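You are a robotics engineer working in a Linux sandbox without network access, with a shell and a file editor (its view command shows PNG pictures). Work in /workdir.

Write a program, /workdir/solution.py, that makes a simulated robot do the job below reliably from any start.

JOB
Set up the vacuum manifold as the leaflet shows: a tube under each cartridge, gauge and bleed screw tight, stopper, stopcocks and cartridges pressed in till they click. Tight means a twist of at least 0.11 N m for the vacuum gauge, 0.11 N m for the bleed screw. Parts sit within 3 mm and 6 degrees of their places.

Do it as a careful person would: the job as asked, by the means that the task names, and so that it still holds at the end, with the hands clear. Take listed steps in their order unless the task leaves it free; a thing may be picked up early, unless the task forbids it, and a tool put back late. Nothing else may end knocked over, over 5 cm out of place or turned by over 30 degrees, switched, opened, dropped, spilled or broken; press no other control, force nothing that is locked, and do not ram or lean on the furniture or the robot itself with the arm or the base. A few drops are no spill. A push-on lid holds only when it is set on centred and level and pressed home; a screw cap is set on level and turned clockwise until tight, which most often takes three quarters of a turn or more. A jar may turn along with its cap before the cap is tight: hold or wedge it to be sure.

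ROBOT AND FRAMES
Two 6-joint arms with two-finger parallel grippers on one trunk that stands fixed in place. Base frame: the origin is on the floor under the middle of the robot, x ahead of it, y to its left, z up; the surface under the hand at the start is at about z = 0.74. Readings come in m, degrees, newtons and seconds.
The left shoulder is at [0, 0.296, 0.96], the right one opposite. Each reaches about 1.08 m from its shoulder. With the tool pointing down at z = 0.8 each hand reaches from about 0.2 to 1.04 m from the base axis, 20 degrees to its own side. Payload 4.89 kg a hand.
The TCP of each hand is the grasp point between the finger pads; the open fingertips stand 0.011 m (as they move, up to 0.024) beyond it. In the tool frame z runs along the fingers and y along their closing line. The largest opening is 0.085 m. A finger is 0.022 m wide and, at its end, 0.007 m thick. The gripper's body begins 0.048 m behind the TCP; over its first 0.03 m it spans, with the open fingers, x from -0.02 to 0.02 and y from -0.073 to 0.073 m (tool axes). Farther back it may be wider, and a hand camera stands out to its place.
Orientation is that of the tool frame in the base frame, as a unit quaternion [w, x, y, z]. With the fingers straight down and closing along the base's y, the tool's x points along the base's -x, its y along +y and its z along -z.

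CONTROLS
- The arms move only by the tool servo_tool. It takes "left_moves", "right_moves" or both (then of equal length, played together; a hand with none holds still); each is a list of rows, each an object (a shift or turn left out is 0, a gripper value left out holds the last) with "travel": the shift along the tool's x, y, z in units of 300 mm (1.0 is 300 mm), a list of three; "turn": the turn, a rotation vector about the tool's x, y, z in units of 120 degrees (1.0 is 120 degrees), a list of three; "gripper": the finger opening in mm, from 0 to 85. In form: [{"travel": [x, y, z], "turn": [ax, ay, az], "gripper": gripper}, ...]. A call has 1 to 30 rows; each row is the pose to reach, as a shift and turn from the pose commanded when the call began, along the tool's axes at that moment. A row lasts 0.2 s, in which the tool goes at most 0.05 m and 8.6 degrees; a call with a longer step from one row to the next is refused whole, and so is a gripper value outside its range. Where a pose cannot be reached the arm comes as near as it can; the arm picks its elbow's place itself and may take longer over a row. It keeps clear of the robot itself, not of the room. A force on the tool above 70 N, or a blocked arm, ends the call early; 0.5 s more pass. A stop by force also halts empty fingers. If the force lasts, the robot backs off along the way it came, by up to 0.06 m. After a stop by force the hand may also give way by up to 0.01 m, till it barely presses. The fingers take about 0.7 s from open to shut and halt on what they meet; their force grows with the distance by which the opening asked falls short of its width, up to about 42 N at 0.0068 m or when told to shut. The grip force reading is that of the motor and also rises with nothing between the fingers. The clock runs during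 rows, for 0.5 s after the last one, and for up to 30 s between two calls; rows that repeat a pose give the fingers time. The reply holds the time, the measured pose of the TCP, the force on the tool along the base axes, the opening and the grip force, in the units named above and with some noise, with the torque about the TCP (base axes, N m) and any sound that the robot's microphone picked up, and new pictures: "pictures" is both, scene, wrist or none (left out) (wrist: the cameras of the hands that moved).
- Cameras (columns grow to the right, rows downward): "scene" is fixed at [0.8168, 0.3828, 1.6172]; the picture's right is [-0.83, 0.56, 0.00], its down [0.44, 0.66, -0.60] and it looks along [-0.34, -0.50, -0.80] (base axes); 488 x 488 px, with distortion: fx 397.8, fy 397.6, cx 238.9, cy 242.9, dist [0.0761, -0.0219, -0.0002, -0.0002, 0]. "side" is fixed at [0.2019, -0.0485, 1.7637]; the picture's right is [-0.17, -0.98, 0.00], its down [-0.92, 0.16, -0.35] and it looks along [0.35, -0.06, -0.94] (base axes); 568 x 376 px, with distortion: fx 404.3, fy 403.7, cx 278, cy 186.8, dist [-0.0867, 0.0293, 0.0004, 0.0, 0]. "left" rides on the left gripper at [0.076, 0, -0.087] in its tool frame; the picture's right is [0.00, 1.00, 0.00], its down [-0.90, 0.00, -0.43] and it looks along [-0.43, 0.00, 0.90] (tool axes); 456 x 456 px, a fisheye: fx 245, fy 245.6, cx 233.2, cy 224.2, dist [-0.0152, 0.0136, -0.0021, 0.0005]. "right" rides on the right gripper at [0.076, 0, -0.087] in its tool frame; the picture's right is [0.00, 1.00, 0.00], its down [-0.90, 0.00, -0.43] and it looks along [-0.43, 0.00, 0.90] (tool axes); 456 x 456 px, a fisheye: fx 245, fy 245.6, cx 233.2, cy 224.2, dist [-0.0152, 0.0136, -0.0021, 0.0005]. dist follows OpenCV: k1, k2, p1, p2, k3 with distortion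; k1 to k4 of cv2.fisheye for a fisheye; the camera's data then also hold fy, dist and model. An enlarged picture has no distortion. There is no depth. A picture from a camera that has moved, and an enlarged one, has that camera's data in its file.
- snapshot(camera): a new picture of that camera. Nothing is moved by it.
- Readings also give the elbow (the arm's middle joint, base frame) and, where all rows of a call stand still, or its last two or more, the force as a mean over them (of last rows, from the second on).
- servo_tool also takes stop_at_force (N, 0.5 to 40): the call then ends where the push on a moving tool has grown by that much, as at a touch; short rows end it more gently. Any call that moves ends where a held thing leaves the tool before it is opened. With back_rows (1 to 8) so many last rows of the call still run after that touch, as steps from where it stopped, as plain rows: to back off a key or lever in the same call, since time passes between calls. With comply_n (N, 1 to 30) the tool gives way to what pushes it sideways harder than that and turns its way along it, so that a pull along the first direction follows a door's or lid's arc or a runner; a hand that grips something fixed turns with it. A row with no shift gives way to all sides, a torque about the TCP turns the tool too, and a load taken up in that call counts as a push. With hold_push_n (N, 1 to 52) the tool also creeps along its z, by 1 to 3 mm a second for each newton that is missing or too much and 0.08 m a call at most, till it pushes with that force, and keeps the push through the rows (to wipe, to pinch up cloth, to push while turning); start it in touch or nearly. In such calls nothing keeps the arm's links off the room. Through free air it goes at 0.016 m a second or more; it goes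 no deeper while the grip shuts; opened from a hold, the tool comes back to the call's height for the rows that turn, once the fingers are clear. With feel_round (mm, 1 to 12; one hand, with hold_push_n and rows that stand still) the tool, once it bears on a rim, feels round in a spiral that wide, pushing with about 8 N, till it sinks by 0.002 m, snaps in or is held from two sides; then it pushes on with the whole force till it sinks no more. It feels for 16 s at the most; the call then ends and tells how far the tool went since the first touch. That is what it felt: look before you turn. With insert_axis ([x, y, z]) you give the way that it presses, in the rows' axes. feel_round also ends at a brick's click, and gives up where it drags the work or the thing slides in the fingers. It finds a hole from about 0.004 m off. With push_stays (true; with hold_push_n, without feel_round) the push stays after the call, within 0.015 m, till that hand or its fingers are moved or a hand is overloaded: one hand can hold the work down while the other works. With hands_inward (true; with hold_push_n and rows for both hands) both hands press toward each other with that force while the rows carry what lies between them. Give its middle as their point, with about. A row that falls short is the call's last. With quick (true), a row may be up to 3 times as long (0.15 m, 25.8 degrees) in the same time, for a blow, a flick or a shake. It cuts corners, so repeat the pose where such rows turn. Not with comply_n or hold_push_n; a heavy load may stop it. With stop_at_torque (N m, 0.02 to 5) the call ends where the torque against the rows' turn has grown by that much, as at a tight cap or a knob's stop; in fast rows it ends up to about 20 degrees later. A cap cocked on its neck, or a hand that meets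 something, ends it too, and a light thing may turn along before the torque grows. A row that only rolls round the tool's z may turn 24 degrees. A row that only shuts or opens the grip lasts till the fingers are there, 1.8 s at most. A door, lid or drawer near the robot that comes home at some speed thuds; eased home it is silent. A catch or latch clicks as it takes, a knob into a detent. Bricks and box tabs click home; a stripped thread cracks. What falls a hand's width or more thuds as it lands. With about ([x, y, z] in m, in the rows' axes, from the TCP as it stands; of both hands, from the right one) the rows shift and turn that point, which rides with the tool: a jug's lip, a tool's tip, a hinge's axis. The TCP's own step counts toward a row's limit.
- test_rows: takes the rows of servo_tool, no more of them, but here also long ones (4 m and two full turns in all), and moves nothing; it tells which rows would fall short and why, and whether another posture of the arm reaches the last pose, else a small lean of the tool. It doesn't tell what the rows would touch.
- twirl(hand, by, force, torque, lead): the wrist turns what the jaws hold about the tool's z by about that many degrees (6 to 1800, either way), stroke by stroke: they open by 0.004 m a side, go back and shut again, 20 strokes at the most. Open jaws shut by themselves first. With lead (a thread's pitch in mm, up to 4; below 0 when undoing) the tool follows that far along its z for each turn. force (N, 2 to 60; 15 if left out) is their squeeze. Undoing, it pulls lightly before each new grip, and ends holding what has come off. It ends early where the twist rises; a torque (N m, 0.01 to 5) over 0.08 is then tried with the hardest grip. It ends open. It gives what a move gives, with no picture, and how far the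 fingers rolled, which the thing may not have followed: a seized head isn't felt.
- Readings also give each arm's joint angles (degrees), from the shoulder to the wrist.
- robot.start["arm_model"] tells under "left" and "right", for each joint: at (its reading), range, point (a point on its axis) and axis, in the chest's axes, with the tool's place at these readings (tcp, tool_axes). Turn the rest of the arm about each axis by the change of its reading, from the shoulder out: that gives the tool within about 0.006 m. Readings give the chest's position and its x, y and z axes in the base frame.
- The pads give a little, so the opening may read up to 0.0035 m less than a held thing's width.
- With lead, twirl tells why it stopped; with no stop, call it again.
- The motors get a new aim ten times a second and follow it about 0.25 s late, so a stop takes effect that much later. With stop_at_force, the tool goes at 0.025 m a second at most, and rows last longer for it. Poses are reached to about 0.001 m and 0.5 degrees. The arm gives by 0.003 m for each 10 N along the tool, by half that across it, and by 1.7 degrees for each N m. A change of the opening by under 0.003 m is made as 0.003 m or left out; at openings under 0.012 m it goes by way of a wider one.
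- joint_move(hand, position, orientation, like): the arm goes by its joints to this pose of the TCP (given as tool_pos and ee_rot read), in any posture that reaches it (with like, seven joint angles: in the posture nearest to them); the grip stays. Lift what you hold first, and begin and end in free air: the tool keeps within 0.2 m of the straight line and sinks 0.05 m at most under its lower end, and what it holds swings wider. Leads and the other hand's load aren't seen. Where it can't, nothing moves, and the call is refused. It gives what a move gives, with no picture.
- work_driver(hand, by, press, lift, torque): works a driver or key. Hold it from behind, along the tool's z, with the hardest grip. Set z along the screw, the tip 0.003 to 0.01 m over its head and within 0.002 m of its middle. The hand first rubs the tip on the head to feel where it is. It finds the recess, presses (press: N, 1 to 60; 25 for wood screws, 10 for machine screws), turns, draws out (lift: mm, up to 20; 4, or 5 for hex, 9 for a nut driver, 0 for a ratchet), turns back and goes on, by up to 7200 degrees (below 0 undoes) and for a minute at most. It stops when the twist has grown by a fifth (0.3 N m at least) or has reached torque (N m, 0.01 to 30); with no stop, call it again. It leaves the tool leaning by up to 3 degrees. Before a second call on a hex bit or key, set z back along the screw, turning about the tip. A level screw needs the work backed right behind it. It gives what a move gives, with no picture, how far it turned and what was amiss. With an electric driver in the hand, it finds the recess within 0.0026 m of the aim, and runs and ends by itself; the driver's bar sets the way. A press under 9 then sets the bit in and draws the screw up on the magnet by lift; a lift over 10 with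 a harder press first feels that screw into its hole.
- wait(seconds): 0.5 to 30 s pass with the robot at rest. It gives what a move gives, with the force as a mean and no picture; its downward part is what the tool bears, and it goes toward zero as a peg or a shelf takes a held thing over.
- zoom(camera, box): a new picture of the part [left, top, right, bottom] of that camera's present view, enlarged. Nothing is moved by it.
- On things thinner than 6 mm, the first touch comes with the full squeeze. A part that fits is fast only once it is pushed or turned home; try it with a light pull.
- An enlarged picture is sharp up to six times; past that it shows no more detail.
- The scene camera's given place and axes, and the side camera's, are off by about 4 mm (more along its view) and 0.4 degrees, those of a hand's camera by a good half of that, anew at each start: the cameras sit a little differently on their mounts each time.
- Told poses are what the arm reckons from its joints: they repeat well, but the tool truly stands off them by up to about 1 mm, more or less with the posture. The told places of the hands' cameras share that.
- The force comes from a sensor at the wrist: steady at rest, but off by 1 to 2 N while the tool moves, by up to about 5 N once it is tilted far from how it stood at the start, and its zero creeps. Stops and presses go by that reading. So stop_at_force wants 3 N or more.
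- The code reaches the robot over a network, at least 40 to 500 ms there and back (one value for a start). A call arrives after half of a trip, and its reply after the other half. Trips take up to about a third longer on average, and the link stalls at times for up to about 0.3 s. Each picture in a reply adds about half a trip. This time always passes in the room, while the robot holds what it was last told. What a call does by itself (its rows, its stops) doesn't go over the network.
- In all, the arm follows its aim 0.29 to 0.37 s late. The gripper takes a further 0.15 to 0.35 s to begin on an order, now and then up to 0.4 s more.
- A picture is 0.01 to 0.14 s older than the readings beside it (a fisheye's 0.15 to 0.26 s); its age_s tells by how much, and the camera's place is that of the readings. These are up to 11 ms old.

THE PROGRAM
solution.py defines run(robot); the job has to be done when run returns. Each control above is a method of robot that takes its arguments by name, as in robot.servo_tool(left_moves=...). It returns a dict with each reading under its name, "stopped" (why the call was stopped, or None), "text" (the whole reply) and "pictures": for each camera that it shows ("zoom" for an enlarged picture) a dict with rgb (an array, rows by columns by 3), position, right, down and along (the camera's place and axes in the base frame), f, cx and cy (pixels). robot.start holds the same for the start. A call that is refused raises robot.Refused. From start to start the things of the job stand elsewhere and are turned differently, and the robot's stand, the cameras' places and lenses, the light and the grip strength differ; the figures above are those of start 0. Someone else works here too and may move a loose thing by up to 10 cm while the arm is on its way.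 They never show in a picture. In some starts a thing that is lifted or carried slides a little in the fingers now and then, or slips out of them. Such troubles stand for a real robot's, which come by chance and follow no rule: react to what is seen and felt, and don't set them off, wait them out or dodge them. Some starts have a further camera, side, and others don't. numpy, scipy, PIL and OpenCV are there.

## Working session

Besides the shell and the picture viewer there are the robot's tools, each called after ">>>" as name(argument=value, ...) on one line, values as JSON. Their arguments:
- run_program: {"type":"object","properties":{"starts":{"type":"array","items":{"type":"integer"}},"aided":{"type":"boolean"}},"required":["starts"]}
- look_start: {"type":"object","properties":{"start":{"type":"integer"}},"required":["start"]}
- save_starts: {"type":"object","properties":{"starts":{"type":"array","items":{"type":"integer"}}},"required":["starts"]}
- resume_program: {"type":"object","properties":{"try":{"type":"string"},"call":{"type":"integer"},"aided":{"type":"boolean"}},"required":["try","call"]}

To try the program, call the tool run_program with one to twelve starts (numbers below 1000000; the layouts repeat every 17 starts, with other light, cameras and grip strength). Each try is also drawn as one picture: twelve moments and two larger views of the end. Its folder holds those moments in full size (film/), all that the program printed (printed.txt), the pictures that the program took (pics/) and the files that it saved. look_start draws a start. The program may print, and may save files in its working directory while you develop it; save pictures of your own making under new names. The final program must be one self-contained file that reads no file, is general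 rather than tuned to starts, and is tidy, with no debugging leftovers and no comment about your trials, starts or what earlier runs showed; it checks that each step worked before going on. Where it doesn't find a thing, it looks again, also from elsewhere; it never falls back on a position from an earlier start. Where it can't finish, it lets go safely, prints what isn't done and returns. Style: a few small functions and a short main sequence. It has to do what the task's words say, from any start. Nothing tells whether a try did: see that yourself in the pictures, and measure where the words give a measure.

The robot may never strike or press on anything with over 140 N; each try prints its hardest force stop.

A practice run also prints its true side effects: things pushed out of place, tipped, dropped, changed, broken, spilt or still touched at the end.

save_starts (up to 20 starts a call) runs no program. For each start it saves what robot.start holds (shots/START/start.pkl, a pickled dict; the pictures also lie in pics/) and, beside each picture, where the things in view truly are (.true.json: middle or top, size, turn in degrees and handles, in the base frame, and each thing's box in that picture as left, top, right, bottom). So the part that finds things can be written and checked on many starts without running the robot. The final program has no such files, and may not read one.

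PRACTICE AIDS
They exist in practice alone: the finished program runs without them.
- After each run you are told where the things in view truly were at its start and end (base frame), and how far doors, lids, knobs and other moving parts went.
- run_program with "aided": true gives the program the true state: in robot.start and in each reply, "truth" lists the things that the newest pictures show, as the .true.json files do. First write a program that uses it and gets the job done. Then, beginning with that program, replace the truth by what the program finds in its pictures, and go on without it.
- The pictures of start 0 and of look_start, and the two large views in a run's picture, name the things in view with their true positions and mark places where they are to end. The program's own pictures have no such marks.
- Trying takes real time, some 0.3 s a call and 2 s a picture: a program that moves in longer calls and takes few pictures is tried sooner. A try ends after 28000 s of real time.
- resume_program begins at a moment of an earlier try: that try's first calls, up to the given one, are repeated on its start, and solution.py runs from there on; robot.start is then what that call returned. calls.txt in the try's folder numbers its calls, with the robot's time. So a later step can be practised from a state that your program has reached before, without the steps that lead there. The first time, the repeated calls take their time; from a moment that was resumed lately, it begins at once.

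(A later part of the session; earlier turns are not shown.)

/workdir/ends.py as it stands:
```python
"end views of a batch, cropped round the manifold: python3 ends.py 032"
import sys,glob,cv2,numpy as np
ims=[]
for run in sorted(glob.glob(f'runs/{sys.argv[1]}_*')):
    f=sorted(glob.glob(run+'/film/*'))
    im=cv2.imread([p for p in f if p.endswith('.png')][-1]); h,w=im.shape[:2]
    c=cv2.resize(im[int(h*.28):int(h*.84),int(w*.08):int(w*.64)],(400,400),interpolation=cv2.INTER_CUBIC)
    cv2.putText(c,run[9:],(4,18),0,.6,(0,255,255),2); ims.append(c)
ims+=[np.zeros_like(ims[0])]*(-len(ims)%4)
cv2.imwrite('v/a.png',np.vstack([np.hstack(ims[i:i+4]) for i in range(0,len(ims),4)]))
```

>>> run_program(starts=[87,71,55,44,47,66,85,84,69,75,65,79])

```text
start 87: the program ran to its end; ended at 1740 s after 709 calls; force stops 0; side effects: none; picture: runs/033_start87/film.png
truly, at the start (base frame, m): manifold tank middle [0.665, -0.1, 0.788], turned -90.0 degrees; collection rack middle [0.769, -0.056, 0.778], turned -93.0 degrees; manifold lid middle [0.463, 0.053, 0.755], turned -73.0 degrees; collection tube middle [0.6, 0.178, 0.781], turned -90.0 degrees; collection tube middle [0.638, 0.178, 0.781], turned -90.0 degrees; collection tube middle [0.676, 0.178, 0.781], turned -90.0 degrees; collection tube middle [0.714, 0.178, 0.781], turned -90.0 degrees; collection tube middle [0.752, 0.178, 0.781], turned -90.0 degrees; red stopcock middle [0.888, -0.167, 0.745], turned -30.0 degrees; red cartridge middle [0.71, -0.483, 0.749], turned -9.0 degrees; yellow stopcock middle [0.388, -0.192, 0.745], turned -58.0 degrees; yellow cartridge middle [0.488, -0.225, 0.749], turned -57.0 degrees; green stopcock middle [0.781, -0.479, 0.745], turned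 -21.0 degrees; green cartridge middle [0.919, -0.077, 0.749], turned 22.0 degrees; blue stopcock middle [0.628, -0.544, 0.745], turned 152.0 degrees; blue cartridge middle [0.521, -0.36, 0.749], turned -161.0 degrees
truly, at the end (base frame, m): manifold tank middle [0.665, -0.1, 0.788], turned -90.0 degrees; collection rack middle [0.665, -0.09, 0.787], turned -90.0 degrees; manifold lid middle [0.666, -0.089, 0.846], turned -90.0 degrees; collection tube middle [0.665, -0.021, 0.791], turned 0.0 degrees; collection tube middle [0.665, -0.049, 0.791], turned -119.0 degrees; collection tube middle [0.665, -0.076, 0.791], turned -61.0 degrees; collection tube middle [0.665, -0.105, 0.791], turned -119.0 degrees; collection tube middle [0.665, -0.133, 0.791], turned -90.0 degrees; red stopcock middle [0.662, -0.019, 0.87], turned -89.0 degrees; red cartridge middle [0.666, -0.019, 0.915], turned -97.0 degrees; yellow stopcock middle [0.662, -0.047, 0.87], turned -90.0 degrees; yellow cartridge middle [0.666, -0.047, 0.915], turned -157.0 degrees; green stopcock middle [0.662, -0.075, 0.87], turned -89.0 degrees; green cartridge middle [0.666, -0.075, 0.915], turned -32.0 degrees; blue stopcock middle [0.662, -0.103, 0.87], turned -89.0 degrees; blue cartridge middle [0.666, -0.103, 0.915], turned -91.0 degrees
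Not done: nothing

start 71: the program ran to its end; ended at 5667 s after 1538 calls; force stops 0; side effects: none; picture: runs/033_start71/film.png
truly, at the start (base frame, m): manifold tank middle [0.709, -0.043, 0.788], turned -88.0 degrees; collection rack middle [0.816, -0.02, 0.778], turned -88.0 degrees; manifold lid middle [0.593, -0.04, 0.755], turned -90.0 degrees; collection tube middle [0.655, 0.208, 0.781], turned -98.0 degrees; collection tube middle [0.692, 0.203, 0.781], turned -98.0 degrees; collection tube middle [0.73, 0.197, 0.781], turned -98.0 degrees; collection tube middle [0.768, 0.192, 0.781], turned -98.0 degrees; collection tube middle [0.805, 0.186, 0.781], turned -98.0 degrees; red stopcock middle [0.889, -0.085, 0.745], turned -26.0 degrees; red cartridge middle [0.563, -0.268, 0.749], turned -111.0 degrees; yellow stopcock middle [0.788, -0.418, 0.745], turned -42.0 degrees; yellow cartridge middle [0.81, -0.208, 0.749], turned 148.0 degrees; green stopcock middle [0.468, -0.253, 0.745], turned 108.0 degrees; green cartridge middle [0.858, -0.349, 0.749], turned 21.0 degrees; blue stopcock middle [0.856, -0.283, 0.745], turned -30.0 degrees; blue cartridge middle [0.517, -0.059, 0.749], turned -131.0 degrees
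truly, at the end (base frame, m): manifold tank middle [0.709, -0.043, 0.788], turned -88.0 degrees; collection rack middle [0.709, -0.034, 0.787], turned -88.0 degrees; manifold lid middle [0.709, -0.033, 0.846], turned -88.0 degrees; collection tube middle [0.711, -0.076, 0.791], turned -104.0 degrees; collection tube middle [0.71, -0.048, 0.791], turned -88.0 degrees; collection tube middle [0.709, -0.02, 0.791], turned -88.0 degrees; collection tube middle [0.708, 0.008, 0.791], turned -110.0 degrees; collection tube middle [0.707, 0.036, 0.791], turned -15.0 degrees; red stopcock middle [0.704, 0.037, 0.87], turned -88.0 degrees; red cartridge middle [0.707, 0.037, 0.915], turned -104.0 degrees; yellow stopcock middle [0.683, -0.189, 0.747], turned -88.0 degrees; yellow cartridge middle [0.708, 0.009, 0.888], turned 76.0 degrees; green stopcock middle [0.706, -0.019, 0.87], turned -87.0 degrees; green cartridge middle [0.709, -0.019, 0.915], turned -160.0 degrees; blue stopcock middle [0.706, -0.047, 0.87], turned -88.0 degrees; blue cartridge middle [0.71, -0.047, 0.915], turned -107.0 degrees
Not done: yellow stopcock, yellow cartridge

start 55: the program ran to its end; ended at 1662 s after 661 calls; force stops 0; side effects: none; picture: runs/033_start55/film.png
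truly, at the start (base frame, m): manifold tank middle [0.594, -0.021, 0.788], turned -93.0 degrees; collection rack middle [0.735, 0.04, 0.778], turned -86.0 degrees; manifold lid middle [0.472, -0.021, 0.755], turned -89.0 degrees; collection tube middle [0.48, 0.25, 0.781], turned -114.0 degrees; collection tube middle [0.515, 0.235, 0.781], turned -114.0 degrees; collection tube middle [0.55, 0.219, 0.781], turned -114.0 degrees; collection tube middle [0.584, 0.203, 0.781], turned -114.0 degrees; collection tube middle [0.619, 0.188, 0.781], turned -114.0 degrees; red stopcock middle [0.666, -0.434, 0.745], turned -40.0 degrees; red cartridge middle [0.415, -0.422, 0.749], turned 107.0 degrees; yellow stopcock middle [0.375, -0.161, 0.745], turned 170.0 degrees; yellow cartridge middle [0.689, -0.201, 0.749], turned 130.0 degrees; green stopcock middle [0.718, -0.141, 0.745], turned -49.0 degrees; green cartridge middle [0.482, -0.251, 0.749], turned 86.0 degrees; blue stopcock middle [0.5, -0.315, 0.745], turned 95.0 degrees; blue cartridge middle [0.633, -0.229, 0.749], turned -176.0 degrees
truly, at the end (base frame, m): manifold tank middle [0.594, -0.021, 0.788], turned -93.0 degrees; collection rack middle [0.594, -0.012, 0.787], turned -93.0 degrees; manifold lid middle [0.594, -0.012, 0.846], turned -93.0 degrees; collection tube middle [0.592, -0.054, 0.791], turned -114.0 degrees; collection tube middle [0.594, -0.026, 0.791], turned -122.0 degrees; collection tube middle [0.595, 0.002, 0.791], turned -123.0 degrees; collection tube middle [0.596, 0.03, 0.791], turned -123.0 degrees; collection tube middle [0.598, 0.058, 0.791], turned -32.0 degrees; red stopcock middle [0.594, 0.058, 0.87], turned -92.0 degrees; red cartridge middle [0.597, 0.058,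 0.915], turned 174.0 degrees; yellow stopcock middle [0.592, 0.03, 0.87], turned -92.0 degrees; yellow cartridge middle [0.596, 0.03, 0.915], turned -106.0 degrees; green stopcock middle [0.591, 0.002, 0.87], turned -93.0 degrees; green cartridge middle [0.594, 0.002, 0.915], turned -144.0 degrees; blue stopcock middle [0.59, -0.026, 0.87], turned -94.0 degrees; blue cartridge middle [0.593, -0.026, 0.915], turned -104.0 degrees
Not done: nothing

start 44: the program ran to its end; ended at 1596 s after 629 calls; force stops 0; side effects: none; picture: runs/033_start44/film.png
truly, at the start (base frame, m): manifold tank middle [0.715, -0.05, 0.788], turned -90.0 degrees; collection rack middle [0.83, -0.03, 0.778], turned -90.0 degrees; manifold lid middle [0.486, -0.12, 0.755], turned 3.0 degrees; collection tube middle [0.537, 0.165, 0.781], turned -89.0 degrees; collection tube middle [0.575, 0.166, 0.781], turned -89.0 degrees; collection tube middle [0.613, 0.166, 0.781], turned -89.0 degrees; collection tube middle [0.651, 0.167, 0.781], turned -89.0 degrees; collection tube middle [0.689, 0.167, 0.781], turned -89.0 degrees; red stopcock middle [0.826, -0.201, 0.745], turned 65.0 degrees; red cartridge middle [0.733, -0.403, 0.749], turned 2.0 degrees; yellow stopcock middle [0.507, -0.232, 0.745], turned 44.0 degrees; yellow cartridge middle [0.549, -0.29, 0.749], turned -12.0 degrees; green stopcock middle [0.857, -0.337, 0.745], turned 101.0 degrees; green cartridge middle [0.501, -0.364, 0.749], turned 109.0 degrees; blue stopcock middle [0.889, -0.095, 0.745], turned 92.0 degrees; blue cartridge middle [0.826, -0.416, 0.749], turned 177.0 degrees
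truly, at the end (base frame, m): manifold tank middle [0.715, -0.05, 0.788], turned -90.0 degrees; collection rack middle [0.716, -0.041, 0.787], turned 90.0 degrees; manifold lid middle [0.715, -0.04, 0.846], turned -90.0 degrees; collection tube middle [0.715, 0.029, 0.791], turned 0.0 degrees; collection tube middle [0.716, 0.001, 0.791], turned -61.0 degrees; collection tube middle [0.716, -0.027, 0.791], turned -135.0 degrees; collection tube middle [0.716, -0.054, 0.791], turned -60.0 degrees; collection tube middle [0.716, -0.083, 0.791], turned -90.0 degrees; red stopcock middle [0.712, 0.03, 0.87], turned -89.0 degrees; red cartridge middle [0.715, 0.03, 0.915], turned -95.0 degrees; yellow stopcock middle [0.712, 0.002, 0.87], turned -90.0 degrees; yellow cartridge middle [0.715, 0.002, 0.915], turned -88.0 degrees; green stopcock middle [0.712, -0.026, 0.87], turned -88.0 degrees; green cartridge middle [0.715, -0.026, 0.915], turned 161.0 degrees; blue stopcock middle [0.712, -0.054, 0.87], turned -89.0 degrees; blue cartridge middle [0.715, -0.054, 0.915], turned 165.0 degrees
Not done: nothing

start 47: the program ran to its end; ended at 1616 s after 614 calls; force stops 0; side effects: none; picture: runs/033_start47/film.png
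truly, at the start (base frame, m): manifold tank middle [0.715, -0.05, 0.788], turned -90.0 degrees; collection rack middle [0.852, 0.006, 0.778], turned -92.0 degrees; manifold lid middle [0.486, 0.098, 0.755], turned 69.0 degrees; collection tube middle [0.692, 0.194, 0.781], turned -87.0 degrees; collection tube middle [0.73, 0.196, 0.781], turned -87.0 degrees; collection tube middle [0.768, 0.198, 0.781], turned -87.0 degrees; collection tube middle [0.806, 0.2, 0.781], turned -87.0 degrees; collection tube middle [0.844, 0.202, 0.781], turned -87.0 degrees; red stopcock middle [0.521, -0.227, 0.745], turned 148.0 degrees; red cartridge middle [0.831, -0.438, 0.749], turned 101.0 degrees; yellow stopcock middle [0.614, -0.101, 0.745], turned 52.0 degrees; yellow cartridge middle [0.818, -0.18, 0.749], turned 123.0 degrees; green stopcock middle [0.733, -0.427, 0.745], turned 157.0 degrees; green cartridge middle [0.611, -0.195, 0.749], turned 0.0 degrees; blue stopcock middle [0.577, -0.312, 0.745], turned -3.0 degrees; blue cartridge middle [0.509, -0.134, 0.749], turned -121.0 degrees
truly, at the end (base frame, m): manifold tank middle [0.715, -0.05, 0.788], turned -90.0 degrees; collection rack middle [0.716, -0.041, 0.787], turned 90.0 degrees; manifold lid middle [0.716, -0.04, 0.846], turned -90.0 degrees; collection tube middle [0.716, 0.028, 0.791], turned -26.0 degrees; collection tube middle [0.716, 0.001, 0.791], turned -61.0 degrees; collection tube middle [0.716, -0.027, 0.791], turned -61.0 degrees; collection tube middle [0.716, -0.055, 0.791], turned -61.0 degrees; collection tube middle [0.716, -0.084, 0.791], turned -90.0 degrees; red stopcock middle [0.712, 0.03, 0.87], turned -90.0 degrees; red cartridge middle [0.716, 0.03, 0.915], turned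 164.0 degrees; yellow stopcock middle [0.712, 0.002, 0.87], turned -90.0 degrees; yellow cartridge middle [0.716, 0.002, 0.915], turned -32.0 degrees; green stopcock middle [0.712, -0.026, 0.87], turned -91.0 degrees; green cartridge middle [0.716, -0.026, 0.915], turned -109.0 degrees; blue stopcock middle [0.712, -0.054, 0.87], turned -89.0 degrees; blue cartridge middle [0.716, -0.054, 0.915], turned -116.0 degrees
Not done: nothing

start 66: the program ran to its end; ended at 1832 s after 688 calls; force stops 0; side effects: none; picture: runs/033_start66/film.png
truly, at the start (base frame, m): manifold tank middle [0.818, -0.023, 0.788], turned -88.0 degrees; collection rack middle [0.926, -0.037, 0.778], turned -89.0 degrees; manifold lid middle [0.647, 0.144, 0.755], turned 104.0 degrees; collection tube middle [0.796, 0.221, 0.781], turned -97.0 degrees; collection tube middle [0.834, 0.217, 0.781], turned -97.0 degrees; collection tube middle [0.871, 0.212, 0.781], turned -97.0 degrees; collection tube middle [0.909, 0.208, 0.781], turned -97.0 degrees; collection tube middle [0.947, 0.203, 0.781], turned -97.0 degrees; red stopcock middle [0.704, -0.245, 0.745], turned 99.0 degrees; red cartridge middle [0.595, -0.255, 0.749], turned -158.0 degrees; yellow stopcock middle [0.665, -0.099, 0.745], turned 177.0 degrees; yellow cartridge middle [0.946, -0.295, 0.749], turned -94.0 degrees; green stopcock middle [0.996, 0.064, 0.745], turned 124.0 degrees; green cartridge middle [0.892, -0.394, 0.749], turned 177.0 degrees; blue stopcock middle [0.723, -0.15, 0.745], turned -72.0 degrees; blue cartridge middle [0.6, -0.105, 0.749], turned -26.0 degrees
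truly, at the end (base frame, m): manifold tank middle [0.818, -0.023, 0.788], turned -88.0 degrees; collection rack middle [0.819, -0.014, 0.787], turned -88.0 degrees; manifold lid middle [0.818, -0.012, 0.846], turned -88.0 degrees; collection tube middle [0.82, -0.056, 0.791], turned 2.0 degrees; collection tube middle [0.82, -0.028, 0.791], turned -88.0 degrees; collection tube middle [0.818, 0.0, 0.791], turned -88.0 degrees; collection tube middle [0.818, 0.028, 0.791], turned -88.0 degrees; collection tube middle [0.817, 0.056, 0.791], turned -14.0 degrees; red stopcock middle [0.813, 0.057, 0.87], turned -88.0 degrees; red cartridge middle [0.816, 0.058, 0.915], turned -102.0 degrees; yellow stopcock middle [0.813, 0.029, 0.87], turned -87.0 degrees; yellow cartridge middle [0.817, 0.03, 0.915], turned -96.0 degrees; green stopcock middle [0.814, 0.001, 0.87], turned -88.0 degrees; green cartridge middle [0.818, 0.002, 0.915], turned -110.0 degrees; blue stopcock middle [0.815, -0.027, 0.87], turned -88.0 degrees; blue cartridge middle [0.818, -0.026, 0.915], turned -102.0 degrees
Not done: nothing

start 85: the program ran to its end; ended at 1792 s after 732 calls; force stops 0; side effects: none; picture: runs/033_start85/film.png
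truly, at the start (base frame, m): manifold tank middle [0.616, -0.024, 0.788], turned -92.0 degrees; collection rack middle [0.723, -0.024, 0.778], turned -91.0 degrees; manifold lid middle [0.498, -0.024, 0.755], turned -87.0 degrees; collection tube middle [0.484, 0.203, 0.781], turned -93.0 degrees; collection tube middle [0.522, 0.201, 0.781], turned -93.0 degrees; collection tube middle [0.56, 0.199, 0.781], turned -93.0 degrees; collection tube middle [0.598, 0.196, 0.781], turned -93.0 degrees; collection tube middle [0.636, 0.194, 0.781], turned -93.0 degrees; red stopcock middle [0.752, -0.328, 0.745], turned -108.0 degrees; red cartridge middle [0.448, -0.382, 0.749], turned -104.0 degrees; yellow stopcock middle [0.408, -0.158, 0.745], turned 19.0 degrees; yellow cartridge middle [0.814, -0.105, 0.749], turned -107.0 degrees; green stopcock middle [0.742, -0.436, 0.745], turned 43.0 degrees; green cartridge middle [0.533, -0.228, 0.749], turned -171.0 degrees; blue stopcock middle [0.576, -0.449, 0.745], turned 83.0 degrees; blue cartridge middle [0.727, -0.219, 0.749], turned 52.0 degrees
truly, at the end (base frame, m): manifold tank middle [0.617, -0.024, 0.788], turned -92.0 degrees; collection rack middle [0.616, -0.015, 0.787], turned -91.0 degrees; manifold lid middle [0.617, -0.014, 0.846], turned -92.0 degrees; collection tube middle [0.615, -0.058, 0.791], turned -92.0 degrees; collection tube middle [0.616, -0.03, 0.791], turned -91.0 degrees; collection tube middle [0.617, -0.001, 0.791], turned -91.0 degrees; collection tube middle [0.617, 0.026, 0.791], turned -91.0 degrees; collection tube middle [0.617, 0.055, 0.791], turned -1.0 degrees; red stopcock middle [0.616, 0.056, 0.87], turned -91.0 degrees; red cartridge middle [0.619, 0.055, 0.916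], turned -96.0 degrees; yellow stopcock middle [0.615, 0.028, 0.87], turned -92.0 degrees; yellow cartridge middle [0.618, 0.028, 0.915], turned 60.0 degrees; green stopcock middle [0.614, 0.0, 0.87], turned -91.0 degrees; green cartridge middle [0.618, -0.001, 0.915], turned -179.0 degrees; blue stopcock middle [0.614, -0.028, 0.87], turned -91.0 degrees; blue cartridge middle [0.617, -0.028, 0.915], turned 36.0 degrees
Not done: nothing

start 84: the program ran to its end; ended at 1630 s after 659 calls; force stops 0; side effects: none; picture: runs/033_start84/film.png
truly, at the start (base frame, m): manifold tank middle [0.615, -0.05, 0.788], turned -90.0 degrees; collection rack middle [0.726, -0.018, 0.778], turned -87.0 degrees; manifold lid middle [0.411, -0.061, 0.755], turned 74.0 degrees; collection tube middle [0.589, 0.2, 0.781], turned -100.0 degrees; collection tube middle [0.626, 0.193, 0.781], turned -100.0 degrees; collection tube middle [0.664, 0.187, 0.781], turned -100.0 degrees; collection tube middle [0.701, 0.181, 0.781], turned -100.0 degrees; collection tube middle [0.739, 0.174, 0.781], turned -100.0 degrees; red stopcock middle [0.743, -0.201, 0.745], turned 163.0 degrees; red cartridge middle [0.609, -0.444, 0.749], turned 53.0 degrees; yellow stopcock middle [0.695, -0.196, 0.745], turned -149.0 degrees; yellow cartridge middle [0.446, -0.421, 0.749], turned -98.0 degrees; green stopcock middle [0.712, -0.257, 0.762], turned -90.0 degrees; green cartridge middle [0.462, -0.319, 0.749], turned -153.0 degrees; blue stopcock middle [0.523, -0.146, 0.745], turned 93.0 degrees; blue cartridge middle [0.755, -0.248, 0.749], turned 80.0 degrees
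truly, at the end (base frame, m): manifold tank middle [0.615, -0.05, 0.788], turned -90.0 degrees; collection rack middle [0.616, -0.041, 0.787], turned -90.0 degrees; manifold lid middle [0.615, -0.039, 0.846], turned -90.0 degrees; collection tube middle [0.616, -0.083, 0.791], turned -107.0 degrees; collection tube middle [0.617, -0.055, 0.791], turned -60.0 degrees; collection tube middle [0.617, -0.027, 0.791], turned -119.0 degrees; collection tube middle [0.616, 0.001, 0.791], turned -119.0 degrees; collection tube middle [0.616, 0.029, 0.791], turned -45.0 degrees; red stopcock middle [0.612, 0.031, 0.87], turned -89.0 degrees; red cartridge middle [0.615, 0.031, 0.915], turned 165.0 degrees; yellow stopcock middle [0.612, 0.003, 0.87], turned -88.0 degrees; yellow cartridge middle [0.615, 0.003, 0.915], turned -104.0 degrees; green stopcock middle [0.612, -0.025, 0.87], turned -89.0 degrees; green cartridge middle [0.615, -0.025, 0.915], turned -89.0 degrees; blue stopcock middle [0.612, -0.053, 0.87], turned -90.0 degrees; blue cartridge middle [0.615, -0.053, 0.915], turned -29.0 degrees
Not done: nothing

start 69: the program ran to its end; ended at 1551 s after 629 calls; force stops 0; side effects: none; picture: runs/033_start69/film.png
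truly, at the start (base frame, m): manifold tank middle [0.632, -0.031, 0.788], turned -90.0 degrees; collection rack middle [0.73, -0.03, 0.778], turned -90.0 degrees; manifold lid middle [0.4, 0.157, 0.755], turned 88.0 degrees; collection tube middle [0.596, 0.187, 0.781], turned -82.0 degrees; collection tube middle [0.633, 0.192, 0.781], turned -82.0 degrees; collection tube middle [0.671, 0.198, 0.781], turned -82.0 degrees; collection tube middle [0.709, 0.203, 0.781], turned -82.0 degrees; collection tube middle [0.746, 0.209, 0.781], turned -82.0 degrees; red stopcock middle [0.597, -0.411, 0.745], turned 96.0 degrees; red cartridge middle [0.509, -0.285, 0.754], turned -160.0 degrees; yellow stopcock middle [0.528, -0.053, 0.745], turned -143.0 degrees; yellow cartridge middle [0.471, -0.374, 0.749], turned 126.0 degrees; green stopcock middle [0.832, -0.059, 0.745], turned -81.0 degrees; green cartridge middle [0.753, -0.222, 0.749], turned -37.0 degrees; blue stopcock middle [0.652, -0.403, 0.745], turned -142.0 degrees; blue cartridge middle [0.434, -0.098, 0.749], turned 38.0 degrees
truly, at the end (base frame, m): manifold tank middle [0.632, -0.031, 0.788], turned -90.0 degrees; collection rack middle [0.633, -0.021, 0.787], turned -90.0 degrees; manifold lid middle [0.632, -0.021, 0.846], turned -90.0 degrees; collection tube middle [0.633, 0.049, 0.791], turned 15.0 degrees; collection tube middle [0.633, 0.021, 0.791], turned -61.0 degrees; collection tube middle [0.633, -0.007, 0.791], turned -60.0 degrees; collection tube middle [0.633, -0.035, 0.791], turned -65.0 degrees; collection tube middle [0.633, -0.063, 0.791], turned -74.0 degrees; red stopcock middle [0.629, 0.049, 0.87], turned -91.0 degrees; red cartridge middle [0.632, 0.049, 0.915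], turned -108.0 degrees; yellow stopcock middle [0.629, 0.021, 0.87], turned -89.0 degrees; yellow cartridge middle [0.632, 0.021, 0.915], turned 163.0 degrees; green stopcock middle [0.629, -0.007, 0.87], turned -91.0 degrees; green cartridge middle [0.632, -0.007, 0.915], turned 178.0 degrees; blue stopcock middle [0.629, -0.035, 0.87], turned -89.0 degrees; blue cartridge middle [0.632, -0.035, 0.915], turned -47.0 degrees
Not done: nothing

start 75: the program ran to its end; ended at 1603 s after 669 calls; force stops 0; side effects: none; picture: runs/033_start75/film.png
truly, at the start (base frame, m): manifold tank middle [0.713, -0.031, 0.788], turned -88.0 degrees; collection rack middle [0.83, -0.03, 0.778], turned -90.0 degrees; manifold lid middle [0.558, -0.034, 0.755], turned -82.0 degrees; collection tube middle [0.612, 0.203, 0.781], turned -75.0 degrees; collection tube middle [0.649, 0.213, 0.781], turned -75.0 degrees; collection tube middle [0.685, 0.223, 0.781], turned -75.0 degrees; collection tube middle [0.722, 0.233, 0.781], turned -75.0 degrees; collection tube middle [0.759, 0.243, 0.781], turned -75.0 degrees; red stopcock middle [0.632, -0.223, 0.745], turned 129.0 degrees; red cartridge middle [0.627, -0.446, 0.749], turned 174.0 degrees; yellow stopcock middle [0.598, -0.23, 0.745], turned -83.0 degrees; yellow cartridge middle [0.769, -0.417, 0.749], turned -3.0 degrees; green stopcock middle [0.948, -0.046, 0.745], turned 20.0 degrees; green cartridge middle [0.701, -0.389, 0.749], turned 172.0 degrees; blue stopcock middle [0.828, -0.45, 0.745], turned 155.0 degrees; blue cartridge middle [0.535, -0.256, 0.749], turned -59.0 degrees
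truly, at the end (base frame, m): manifold tank middle [0.713, -0.031, 0.788], turned -88.0 degrees; collection rack middle [0.713, -0.021, 0.787], turned 92.0 degrees; manifold lid middle [0.713, -0.021, 0.846], turned -88.0 degrees; collection tube middle [0.711, 0.048, 0.791], turned 18.0 degrees; collection tube middle [0.712, 0.021, 0.791], turned -59.0 degrees; collection tube middle [0.713, -0.008, 0.791], turned -59.0 degrees; collection tube middle [0.714, -0.036, 0.791], turned -59.0 degrees; collection tube middle [0.715, -0.064, 0.791], turned -70.0 degrees; red stopcock middle [0.707, 0.049, 0.87], turned -88.0 degrees; red cartridge middle [0.711, 0.049, 0.915], turned -161.0 degrees; yellow stopcock middle [0.708, 0.021, 0.87], turned -90.0 degrees; yellow cartridge middle [0.711, 0.021, 0.915], turned 20.0 degrees; green stopcock middle [0.709, -0.007, 0.87], turned -88.0 degrees; green cartridge middle [0.712, -0.007, 0.915], turned -94.0 degrees; blue stopcock middle [0.71, -0.035, 0.87], turned -88.0 degrees; blue cartridge middle [0.713, -0.035, 0.915], turned -102.0 degrees
Not done: nothing

start 65: the program ran to its end; ended at 1933 s after 701 calls; force stops 0; side effects: none; picture: runs/033_start65/film.png
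truly, at the start (base frame, m): manifold tank middle [0.726, -0.031, 0.788], turned -89.0 degrees; collection rack middle [0.827, 0.004, 0.778], turned -89.0 degrees; manifold lid middle [0.521, 0.037, 0.755], turned -66.0 degrees; collection tube middle [0.686, 0.247, 0.781], turned -103.0 degrees; collection tube middle [0.723, 0.238, 0.781], turned -103.0 degrees; collection tube middle [0.76, 0.229, 0.781], turned -103.0 degrees; collection tube middle [0.797, 0.22, 0.781], turned -103.0 degrees; collection tube middle [0.834, 0.212, 0.781], turned -103.0 degrees; red stopcock middle [0.494, -0.298, 0.745], turned 30.0 degrees; red cartridge middle [0.624, -0.174, 0.749], turned -121.0 degrees; yellow stopcock middle [0.668, -0.229, 0.745], turned -90.0 degrees; yellow cartridge middle [0.915, -0.012, 0.749], turned 107.0 degrees; green stopcock middle [0.691, -0.43, 0.745], turned 88.0 degrees; green cartridge middle [0.932, -0.116, 0.749], turned -102.0 degrees; blue stopcock middle [0.593, -0.177, 0.745], turned -9.0 degrees; blue cartridge middle [0.54, -0.374, 0.749], turned 81.0 degrees
truly, at the end (base frame, m): manifold tank middle [0.726, -0.031, 0.788], turned -89.0 degrees; collection rack middle [0.727, -0.022, 0.787], turned 91.0 degrees; manifold lid middle [0.726, -0.021, 0.846], turned -89.0 degrees; collection tube middle [0.727, -0.064, 0.791], turned -105.0 degrees; collection tube middle [0.726, -0.036, 0.791], turned -89.0 degrees; collection tube middle [0.726, -0.007, 0.791], turned -118.0 degrees; collection tube middle [0.725, 0.02, 0.791], turned -88.0 degrees; collection tube middle [0.725, 0.048, 0.791], turned -14.0 degrees; red stopcock middle [0.721, 0.049, 0.87], turned -87.0 degrees; red cartridge middle [0.724, 0.049, 0.915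], turned 167.0 degrees; yellow stopcock middle [0.722, 0.021, 0.87], turned -88.0 degrees; yellow cartridge middle [0.725, 0.021, 0.915], turned -136.0 degrees; green stopcock middle [0.722, -0.007, 0.87], turned -88.0 degrees; green cartridge middle [0.726, -0.007, 0.915], turned -179.0 degrees; blue stopcock middle [0.723, -0.035, 0.87], turned -88.0 degrees; blue cartridge middle [0.726, -0.035, 0.915], turned 151.0 degrees
Not done: nothing

start 79: the program ran to its end; ended at 1435 s after 581 calls; force stops 0; side effects: none; picture: runs/033_start79/film.png
truly, at the start (base frame, m): manifold tank middle [0.671, -0.093, 0.788], turned -91.0 degrees; collection rack middle [0.813, -0.054, 0.778], turned -90.0 degrees; manifold lid middle [0.544, -0.07, 0.755], turned -90.0 degrees; collection tube middle [0.607, 0.16, 0.781], turned -72.0 degrees; collection tube middle [0.643, 0.171, 0.781], turned -72.0 degrees; collection tube middle [0.679, 0.183, 0.781], turned -72.0 degrees; collection tube middle [0.715, 0.194, 0.781], turned -72.0 degrees; collection tube middle [0.751, 0.206, 0.781], turned -72.0 degrees; red stopcock middle [0.79, -0.49, 0.745], turned -13.0 degrees; red cartridge middle [0.589, -0.497, 0.749], turned 137.0 degrees; yellow stopcock middle [0.754, -0.449, 0.745], turned -42.0 degrees; yellow cartridge middle [0.502, -0.273, 0.749], turned 79.0 degrees; green stopcock middle [0.547, -0.357, 0.745], turned 28.0 degrees; green cartridge middle [0.725, -0.506, 0.749], turned 133.0 degrees; blue stopcock middle [0.797, -0.419, 0.745], turned -165.0 degrees; blue cartridge middle [0.398, -0.295, 0.749], turned -57.0 degrees
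truly, at the end (base frame, m): manifold tank middle [0.671, -0.093, 0.788], turned -91.0 degrees; collection rack middle [0.673, -0.083, 0.787], turned -91.0 degrees; manifold lid middle [0.672, -0.083, 0.846], turned -91.0 degrees; collection tube middle [0.674, -0.013, 0.791], turned 15.0 degrees; collection tube middle [0.674, -0.042, 0.791], turned -63.0 degrees; collection tube middle [0.673, -0.07, 0.791], turned -62.0 degrees; collection tube middle [0.672, -0.098, 0.791], turned -62.0 degrees; collection tube middle [0.672, -0.125, 0.791], turned -73.0 degrees; red stopcock middle [0.67, -0.013, 0.87], turned -91.0 degrees; red cartridge middle [0.674, -0.013, 0.915], turned 164.0 degrees; yellow stopcock middle [0.67, -0.041, 0.87], turned -93.0 degrees; yellow cartridge middle [0.673, -0.041, 0.915], turned -107.0 degrees; green stopcock middle [0.669, -0.069, 0.87], turned -92.0 degrees; green cartridge middle [0.672, -0.069, 0.915], turned 163.0 degrees; blue stopcock middle [0.668, -0.097, 0.87], turned -93.0 degrees; blue cartridge middle [0.672, -0.097, 0.915], turned -107.0 degrees
Not done: nothing
```

```bash
cd /workdir && ./tr 033 | cut -c1-700; N=1 ./lg 033_start71 "===== yellow stopcock" 60 170
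```

```text
S44 (L10): 
S47 (L13): purple stopcock: ~ slipped@448
S55 (L4): rack: ~ gone@37 | lid: ~ slipped@173 | yellow stopcock: ~ gone@360 | green stopcock: ~ gone@400
S65 (L14): red stopcock: ~ slipped@293 | yellow cartridge: ~ is not seen in other hand@541 x3
S66 (L15): gauge: ~ gone@216
S69 (L1): blue cartridge: ~ slipped@571
S71 (L3): gauge: ~ slipped@200 | stopper: ~ slipped@272 | yellow stopcock: fingers did not close on ~@356, ~ slipped@370, no grasp reaches ~@430 x11 | yellow cartridge: ~ did not click@911, ~ gone@915 x4, ~ was not found@1033 x4, ~ gone@1250 x2, ~ was not found@1332 x3
S75 (L7): 
S79 (L11): 
S84 (L16): tube 1: ~ gone@85 x2 | purple stopcock: ~ gone@481
S85 (L0): red cartridge: ~ did not click@489, ~ gone@493 | purple cartridge: ~ caught on its way in@717
S87 (L2): 
## ===== yellow stopcock call 345 t 1025.10
## plan yellow stopcock right pass w 4.30 less 0 room 3.29 (798.7 -398.2 767.2 -131.0 168.0)
## measure yellow stopcock 0.68 4 (796.9 -403.7 748.3 -41.7 90.0) was (799.8 -403.7 746.5 -41.0 90.0)
## plan yellow stopcock right pass w 4.30 less 0 room 3.39 (795.9 -398.1 769.0 -131.7 168.0)
## TROUBLE the fingers did not close on the yellow stopcock
## plan yellow stopcock right pass w 4.30 less 0 room 3.80 (797.7 -398.8 767.5 47.9 168.0)
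## measure yellow stopcock 0.73 4 (798.1 -403.5 746.4 -42.7 89.9) was (798.6 -404.3 746.8 -42.0 90.0)
## plan yellow stopcock right pass w 4.30 less 0 room 2.85 (797.3 -397.9 767.1 47.3 168.0)
## TROUBLE the yellow stopcock slipped from the fingers
## measure yellow stopcock 0.78 4 (665.7 -193.4 747.0 90.2 88.1) was (664.8 -193.8 746.4 90.4 90.1)
## plan purple cartridge right pass w 15.50 less 0 room 12.57 (604.2 -230.8 764.1 -173.4 176.9)
## plan purple cartridge right pass w 15.50 less 0 room 12.57 (604.2 -230.8 764.1 -173.4 176.9)
## measure purple cartridge 0.56 43 (540.1 -192.2 746.8 -6.5 87.3) was (584.2 -233.1 745.8 6.9 86.9)
## plan purple cartridge right pass w 15.50 less 0 room 10.71 (559.1 -194.1 766.5 174.5 177.3)
## measure purple cartridge 0.61 4 (540.1 -192.1 748.1 -5.2 87.5) was (540.1 -192.2 746.8 -6.5 87.3)
## plan purple cartridge right pass w 15.50 less 0 room 11.33 (556.2 -193.7 767.6 174.6 177.5)
## measure yellow stopcock 0.78 4 (665.6 -193.3 748.2 90.2 88.1) was (665.7 -193.4 747.0 90.2 88.1)
## measure yellow stopcock 0.80 4 (665.7 -193.5 746.9 90.4 88.1) was (665.6 -193.3 748.2 90.2 88.1)
## measure yellow stopcock 0.74 4 (665.6 -193.6 746.6 90.1 88.1) was (665.7 -193.5 746.9 90.4 88.1)
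## push yellow stopcock right (691.5 -221.6 776.1 45.0 140.0) [-25. 43.3 0. ]
## measure yellow stopcock 0.79 4 (665.9 -192.1 746.8 89.5 88.5) was (666.2 -191.3 747.6 90.4 85.0)
## measure yellow stopcock 0.75 4 (666.4 -192.0 747.3 89.6 91.8) was (665.9 -192.1 746.8 89.5 88.5)
## measure yellow stopcock 0.71 4 (665.8 -192.0 746.6 89.6 91.8) was (666.4 -192.0 747.3 89.6 91.8)
## push yellow stopcock right (696.8 -225.4 775.0 75.0 140.0) [-25. 43.3 0. ]
## TROUBLE no grasp reaches the yellow stopcock
## measure yellow stopcock 0.78 4 (665.6 -192.1 746.7 89.8 88.7) was (665.7 -191.5 747.1 93.3 84.2)
## measure yellow stopcock 0.78 4 (665.5 -191.8 746.7 90.0 88.7) was (665.6 -192.1 746.7 89.8 88.7)
## measure yellow stopcock 0.80 4 (665.7 -192.0 747.3 90.0 88.7) was (665.5 -191.8 746.7 90.0 88.7)
## measure yellow stopcock 0.75 4 (665.4 -191.7 746.5 90.1 88.7) was (665.7 -192.0 747.3 90.0 88.7)
## measure yellow stopcock 0.72 4 (665.6 -191.9 747.2 90.2 88.7) was (665.4 -191.7 746.5 90.1 88.7)
## measure yellow stopcock 0.70 4 (665.5 -191.6 746.6 90.2 88.7) was (665.6 -191.9 747.2 90.2 88.7)
## measure yellow stopcock 0.77 4 (665.6 -191.7 745.9 90.0 88.7) was (665.5 -191.6 746.6 90.2 88.7)
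## measure yellow stopcock 0.63 4 (665.6 -191.9 747.2 90.6 88.7) was (665.6 -191.7 745.9 90.0 88.7)
## TROUBLE no grasp reaches the yellow stopcock
## measure yellow stopcock 0.79 4 (665.4 -191.9 747.0 89.9 88.7) was (665.6 -191.9 747.2 90.6 88.7)
## measure yellow stopcock 0.76 4 (665.5 -192.1 746.0 90.1 88.7) was (665.4 -191.9 747.0 89.9 88.7)
## measure yellow stopcock 0.79 4 (665.6 -192.0 746.5 89.9 88.7) was (665.5 -192.1 746.0 90.1 88.7)
## measure yellow stopcock 0.77 4 (665.4 -191.9 746.5 89.8 88.7) was (665.6 -192.0 746.5 89.9 88.7)
## measure yellow stopcock 0.79 4 (665.5 -191.8 746.0 90.0 88.7) was (665.4 -191.9 746.5 89.8 88.7)
## measure yellow stopcock 0.75 4 (665.4 -191.8 746.5 89.8 88.7) was (665.5 -191.8 746.0 90.0 88.7)
## measure yellow stopcock 0.69 4 (665.7 -191.9 746.7 90.3 88.7) was (665.4 -191.8 746.5 89.8 88.7)
## measure yellow stopcock 0.78 4 (665.6 -192.0 746.3 89.9 88.7) was (665.7 -191.9 746.7 90.3 88.7)
## TROUBLE no grasp reaches the yellow stopcock
## measure yellow stopcock 0.79 4 (665.7 -192.0 746.5 89.9 88.7) was (665.6 -192.0 746.3 89.9 88.7)
## measure yellow stopcock 0.74 4 (665.6 -192.0 747.4 90.2 88.7) was (665.7 -192.0 746.5 89.9 88.7)
## measure yellow stopcock 0.72 4 (665.5 -191.9 746.5 89.8 88.7) was (665.6 -192.0 747.4 90.2 88.7)
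## measure yellow stopcock 0.79 4 (665.5 -192.1 747.8 90.0 88.7) was (665.5 -191.9 746.5 89.8 88.7)
## measure yellow stopcock 0.78 4 (665.4 -192.1 748.0 90.0 88.7) was (665.5 -192.1 747.8 90.0 88.7)
## measure yellow stopcock 0.77 4 (665.4 -191.8 746.4 90.2 88.7) was (665.4 -192.1 748.0 90.0 88.7)
## measure yellow stopcock 0.77 4 (665.6 -191.8 745.8 90.0 88.7) was (665.4 -191.8 746.4 90.2 88.7)
## measure yellow stopcock 0.80 4 (665.7 -192.1 747.1 90.0 88.7) was (665.6 -191.8 745.8 90.0 88.7)
## TROUBLE no grasp reaches the yellow stopcock
## measure yellow stopcock 0.72 4 (665.6 -192.0 750.1 89.8 88.7) was (665.7 -192.1 747.1 90.0 88.7)
## push yellow stopcock right (701.8 -221.5 773.8 75.0 160.0) [-25. 43.3 0. ]
## measure yellow stopcock 0.78 4 (665.7 -192.5 747.9 91.7 87.9) was (664.8 -192.1 746.5 92.0 90.1)
## measure yellow stopcock 0.80 4 (665.5 -192.4 746.2 91.8 87.9) was (665.7 -192.5 747.9 91.7 87.9)
## measure yellow stopcock 0.74 4 (665.5 -192.4 747.1 91.8 87.9) was (665.5 -192.4 746.2 91.8 87.9)
## measure yellow stopcock 0.75 4 (665.5 -192.2 746.9 91.9 87.9) was (665.5 -192.4 747.1 91.8 87.9)
## measure yellow stopcock 0.80 4 (665.6 -192.3 746.7 91.8 87.9) was (665.5 -192.2 746.9 91.9 87.9)
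## measure yellow stopcock 0.79 4 (665.3 -192.3 746.3 91.8 87.9) was (665.6 -192.3 746.7 91.8 87.9)
```

```bash
cd /workdir && ls && wc -l src/*.py && cat build.py && python3 ends.py 033
```

```text
build.py
cx
dev.py
devhooks.py
ed.py
ends.py
exp
fits.py
lg
mfits.py
mk_stop.py
mont.py
pics
plan_map.py
runs
shots
solution.py
src
src_ctx10
src_ctx4
src_ctx5
src_ctx6
src_ctx7
src_ctx8
src_ctx9
start0
stopset.pkl
t_cal.py
t_dark.py
t_dark2.py
t_dim.py
t_held.py
t_held2.py
t_leaf.py
t_pad.py
t_pad2.py
t_pad3.py
t_parts.py
t_pass.py
t_pen.py
t_plan.py
t_plate.py
t_reg.py
t_reg2.py
t_route.py
t_share.py
t_sight.py
t_stand.py
t_stop.py
t_stop2.py
t_stop3.py
t_stop4.py
t_tank.py
t_tank2.py
t_tank3.py
t_tmp.py
tankcases.pkl
tools.py
tr
v
  164 src/a_geom.py
  238 src/b_arm.py
  189 src/c_see.py
  197 src/d_models.py
  188 src/e_find.py
  204 src/f_bench.py
  202 src/g_plan.py
  471 src/h_work.py
   54 src/z_main.py
 1907 total
"""python3 build.py [final | exp/file.py | -] [state.pkl] [stop=name]"""
import glob,sys,base64,re
args=[a for a in sys.argv[1:] if '=' not in a]; opts=dict(a.split('=') for a in sys.argv[1:] if '=' in a)
what=args[0] if args else '-'
files=sorted(glob.glob('/workdir/src/[a-z]_*.py'))
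text='\n\n\n'.join(open(f).read().strip('\n') for f in files)+'\n'
if what=='final':
    text=''.join(l for l in text.splitlines(True) if not l.rstrip().endswith('# DEV'))
else:
    text+='\n\n'+open('/workdir/devhooks.py').read()
    if len(args)>1: text+='\nSTATE=%r\n'%base64.b64encode(open(args[1],'rb').read())
    if 'stop' in opts: text+='\nSTOP=%r\n'%opts['stop'].replace('_',' ')
    if what!='-': text+='\n\n'+open(what).read()
    if len(args)>1:
        import pickle; s=pickle.load(open('/workdir/shots/0/start.pkl','rb'))
        text+='''
_run=run
def run(robot):
    pics={n:robot.snapshot(camera=n)['pictures'][n] for n in ('left','right')}
    robot.start={'arm_model':%r,**robot.wait(seconds=0.5),'pictures':pics}
    _run(robot)
'''%(s['arm_model'],)
compile(text,'solution.py','exec')
open('/workdir/solution.py','w').write(text)
print(len(text.splitlines()),'lines')
```

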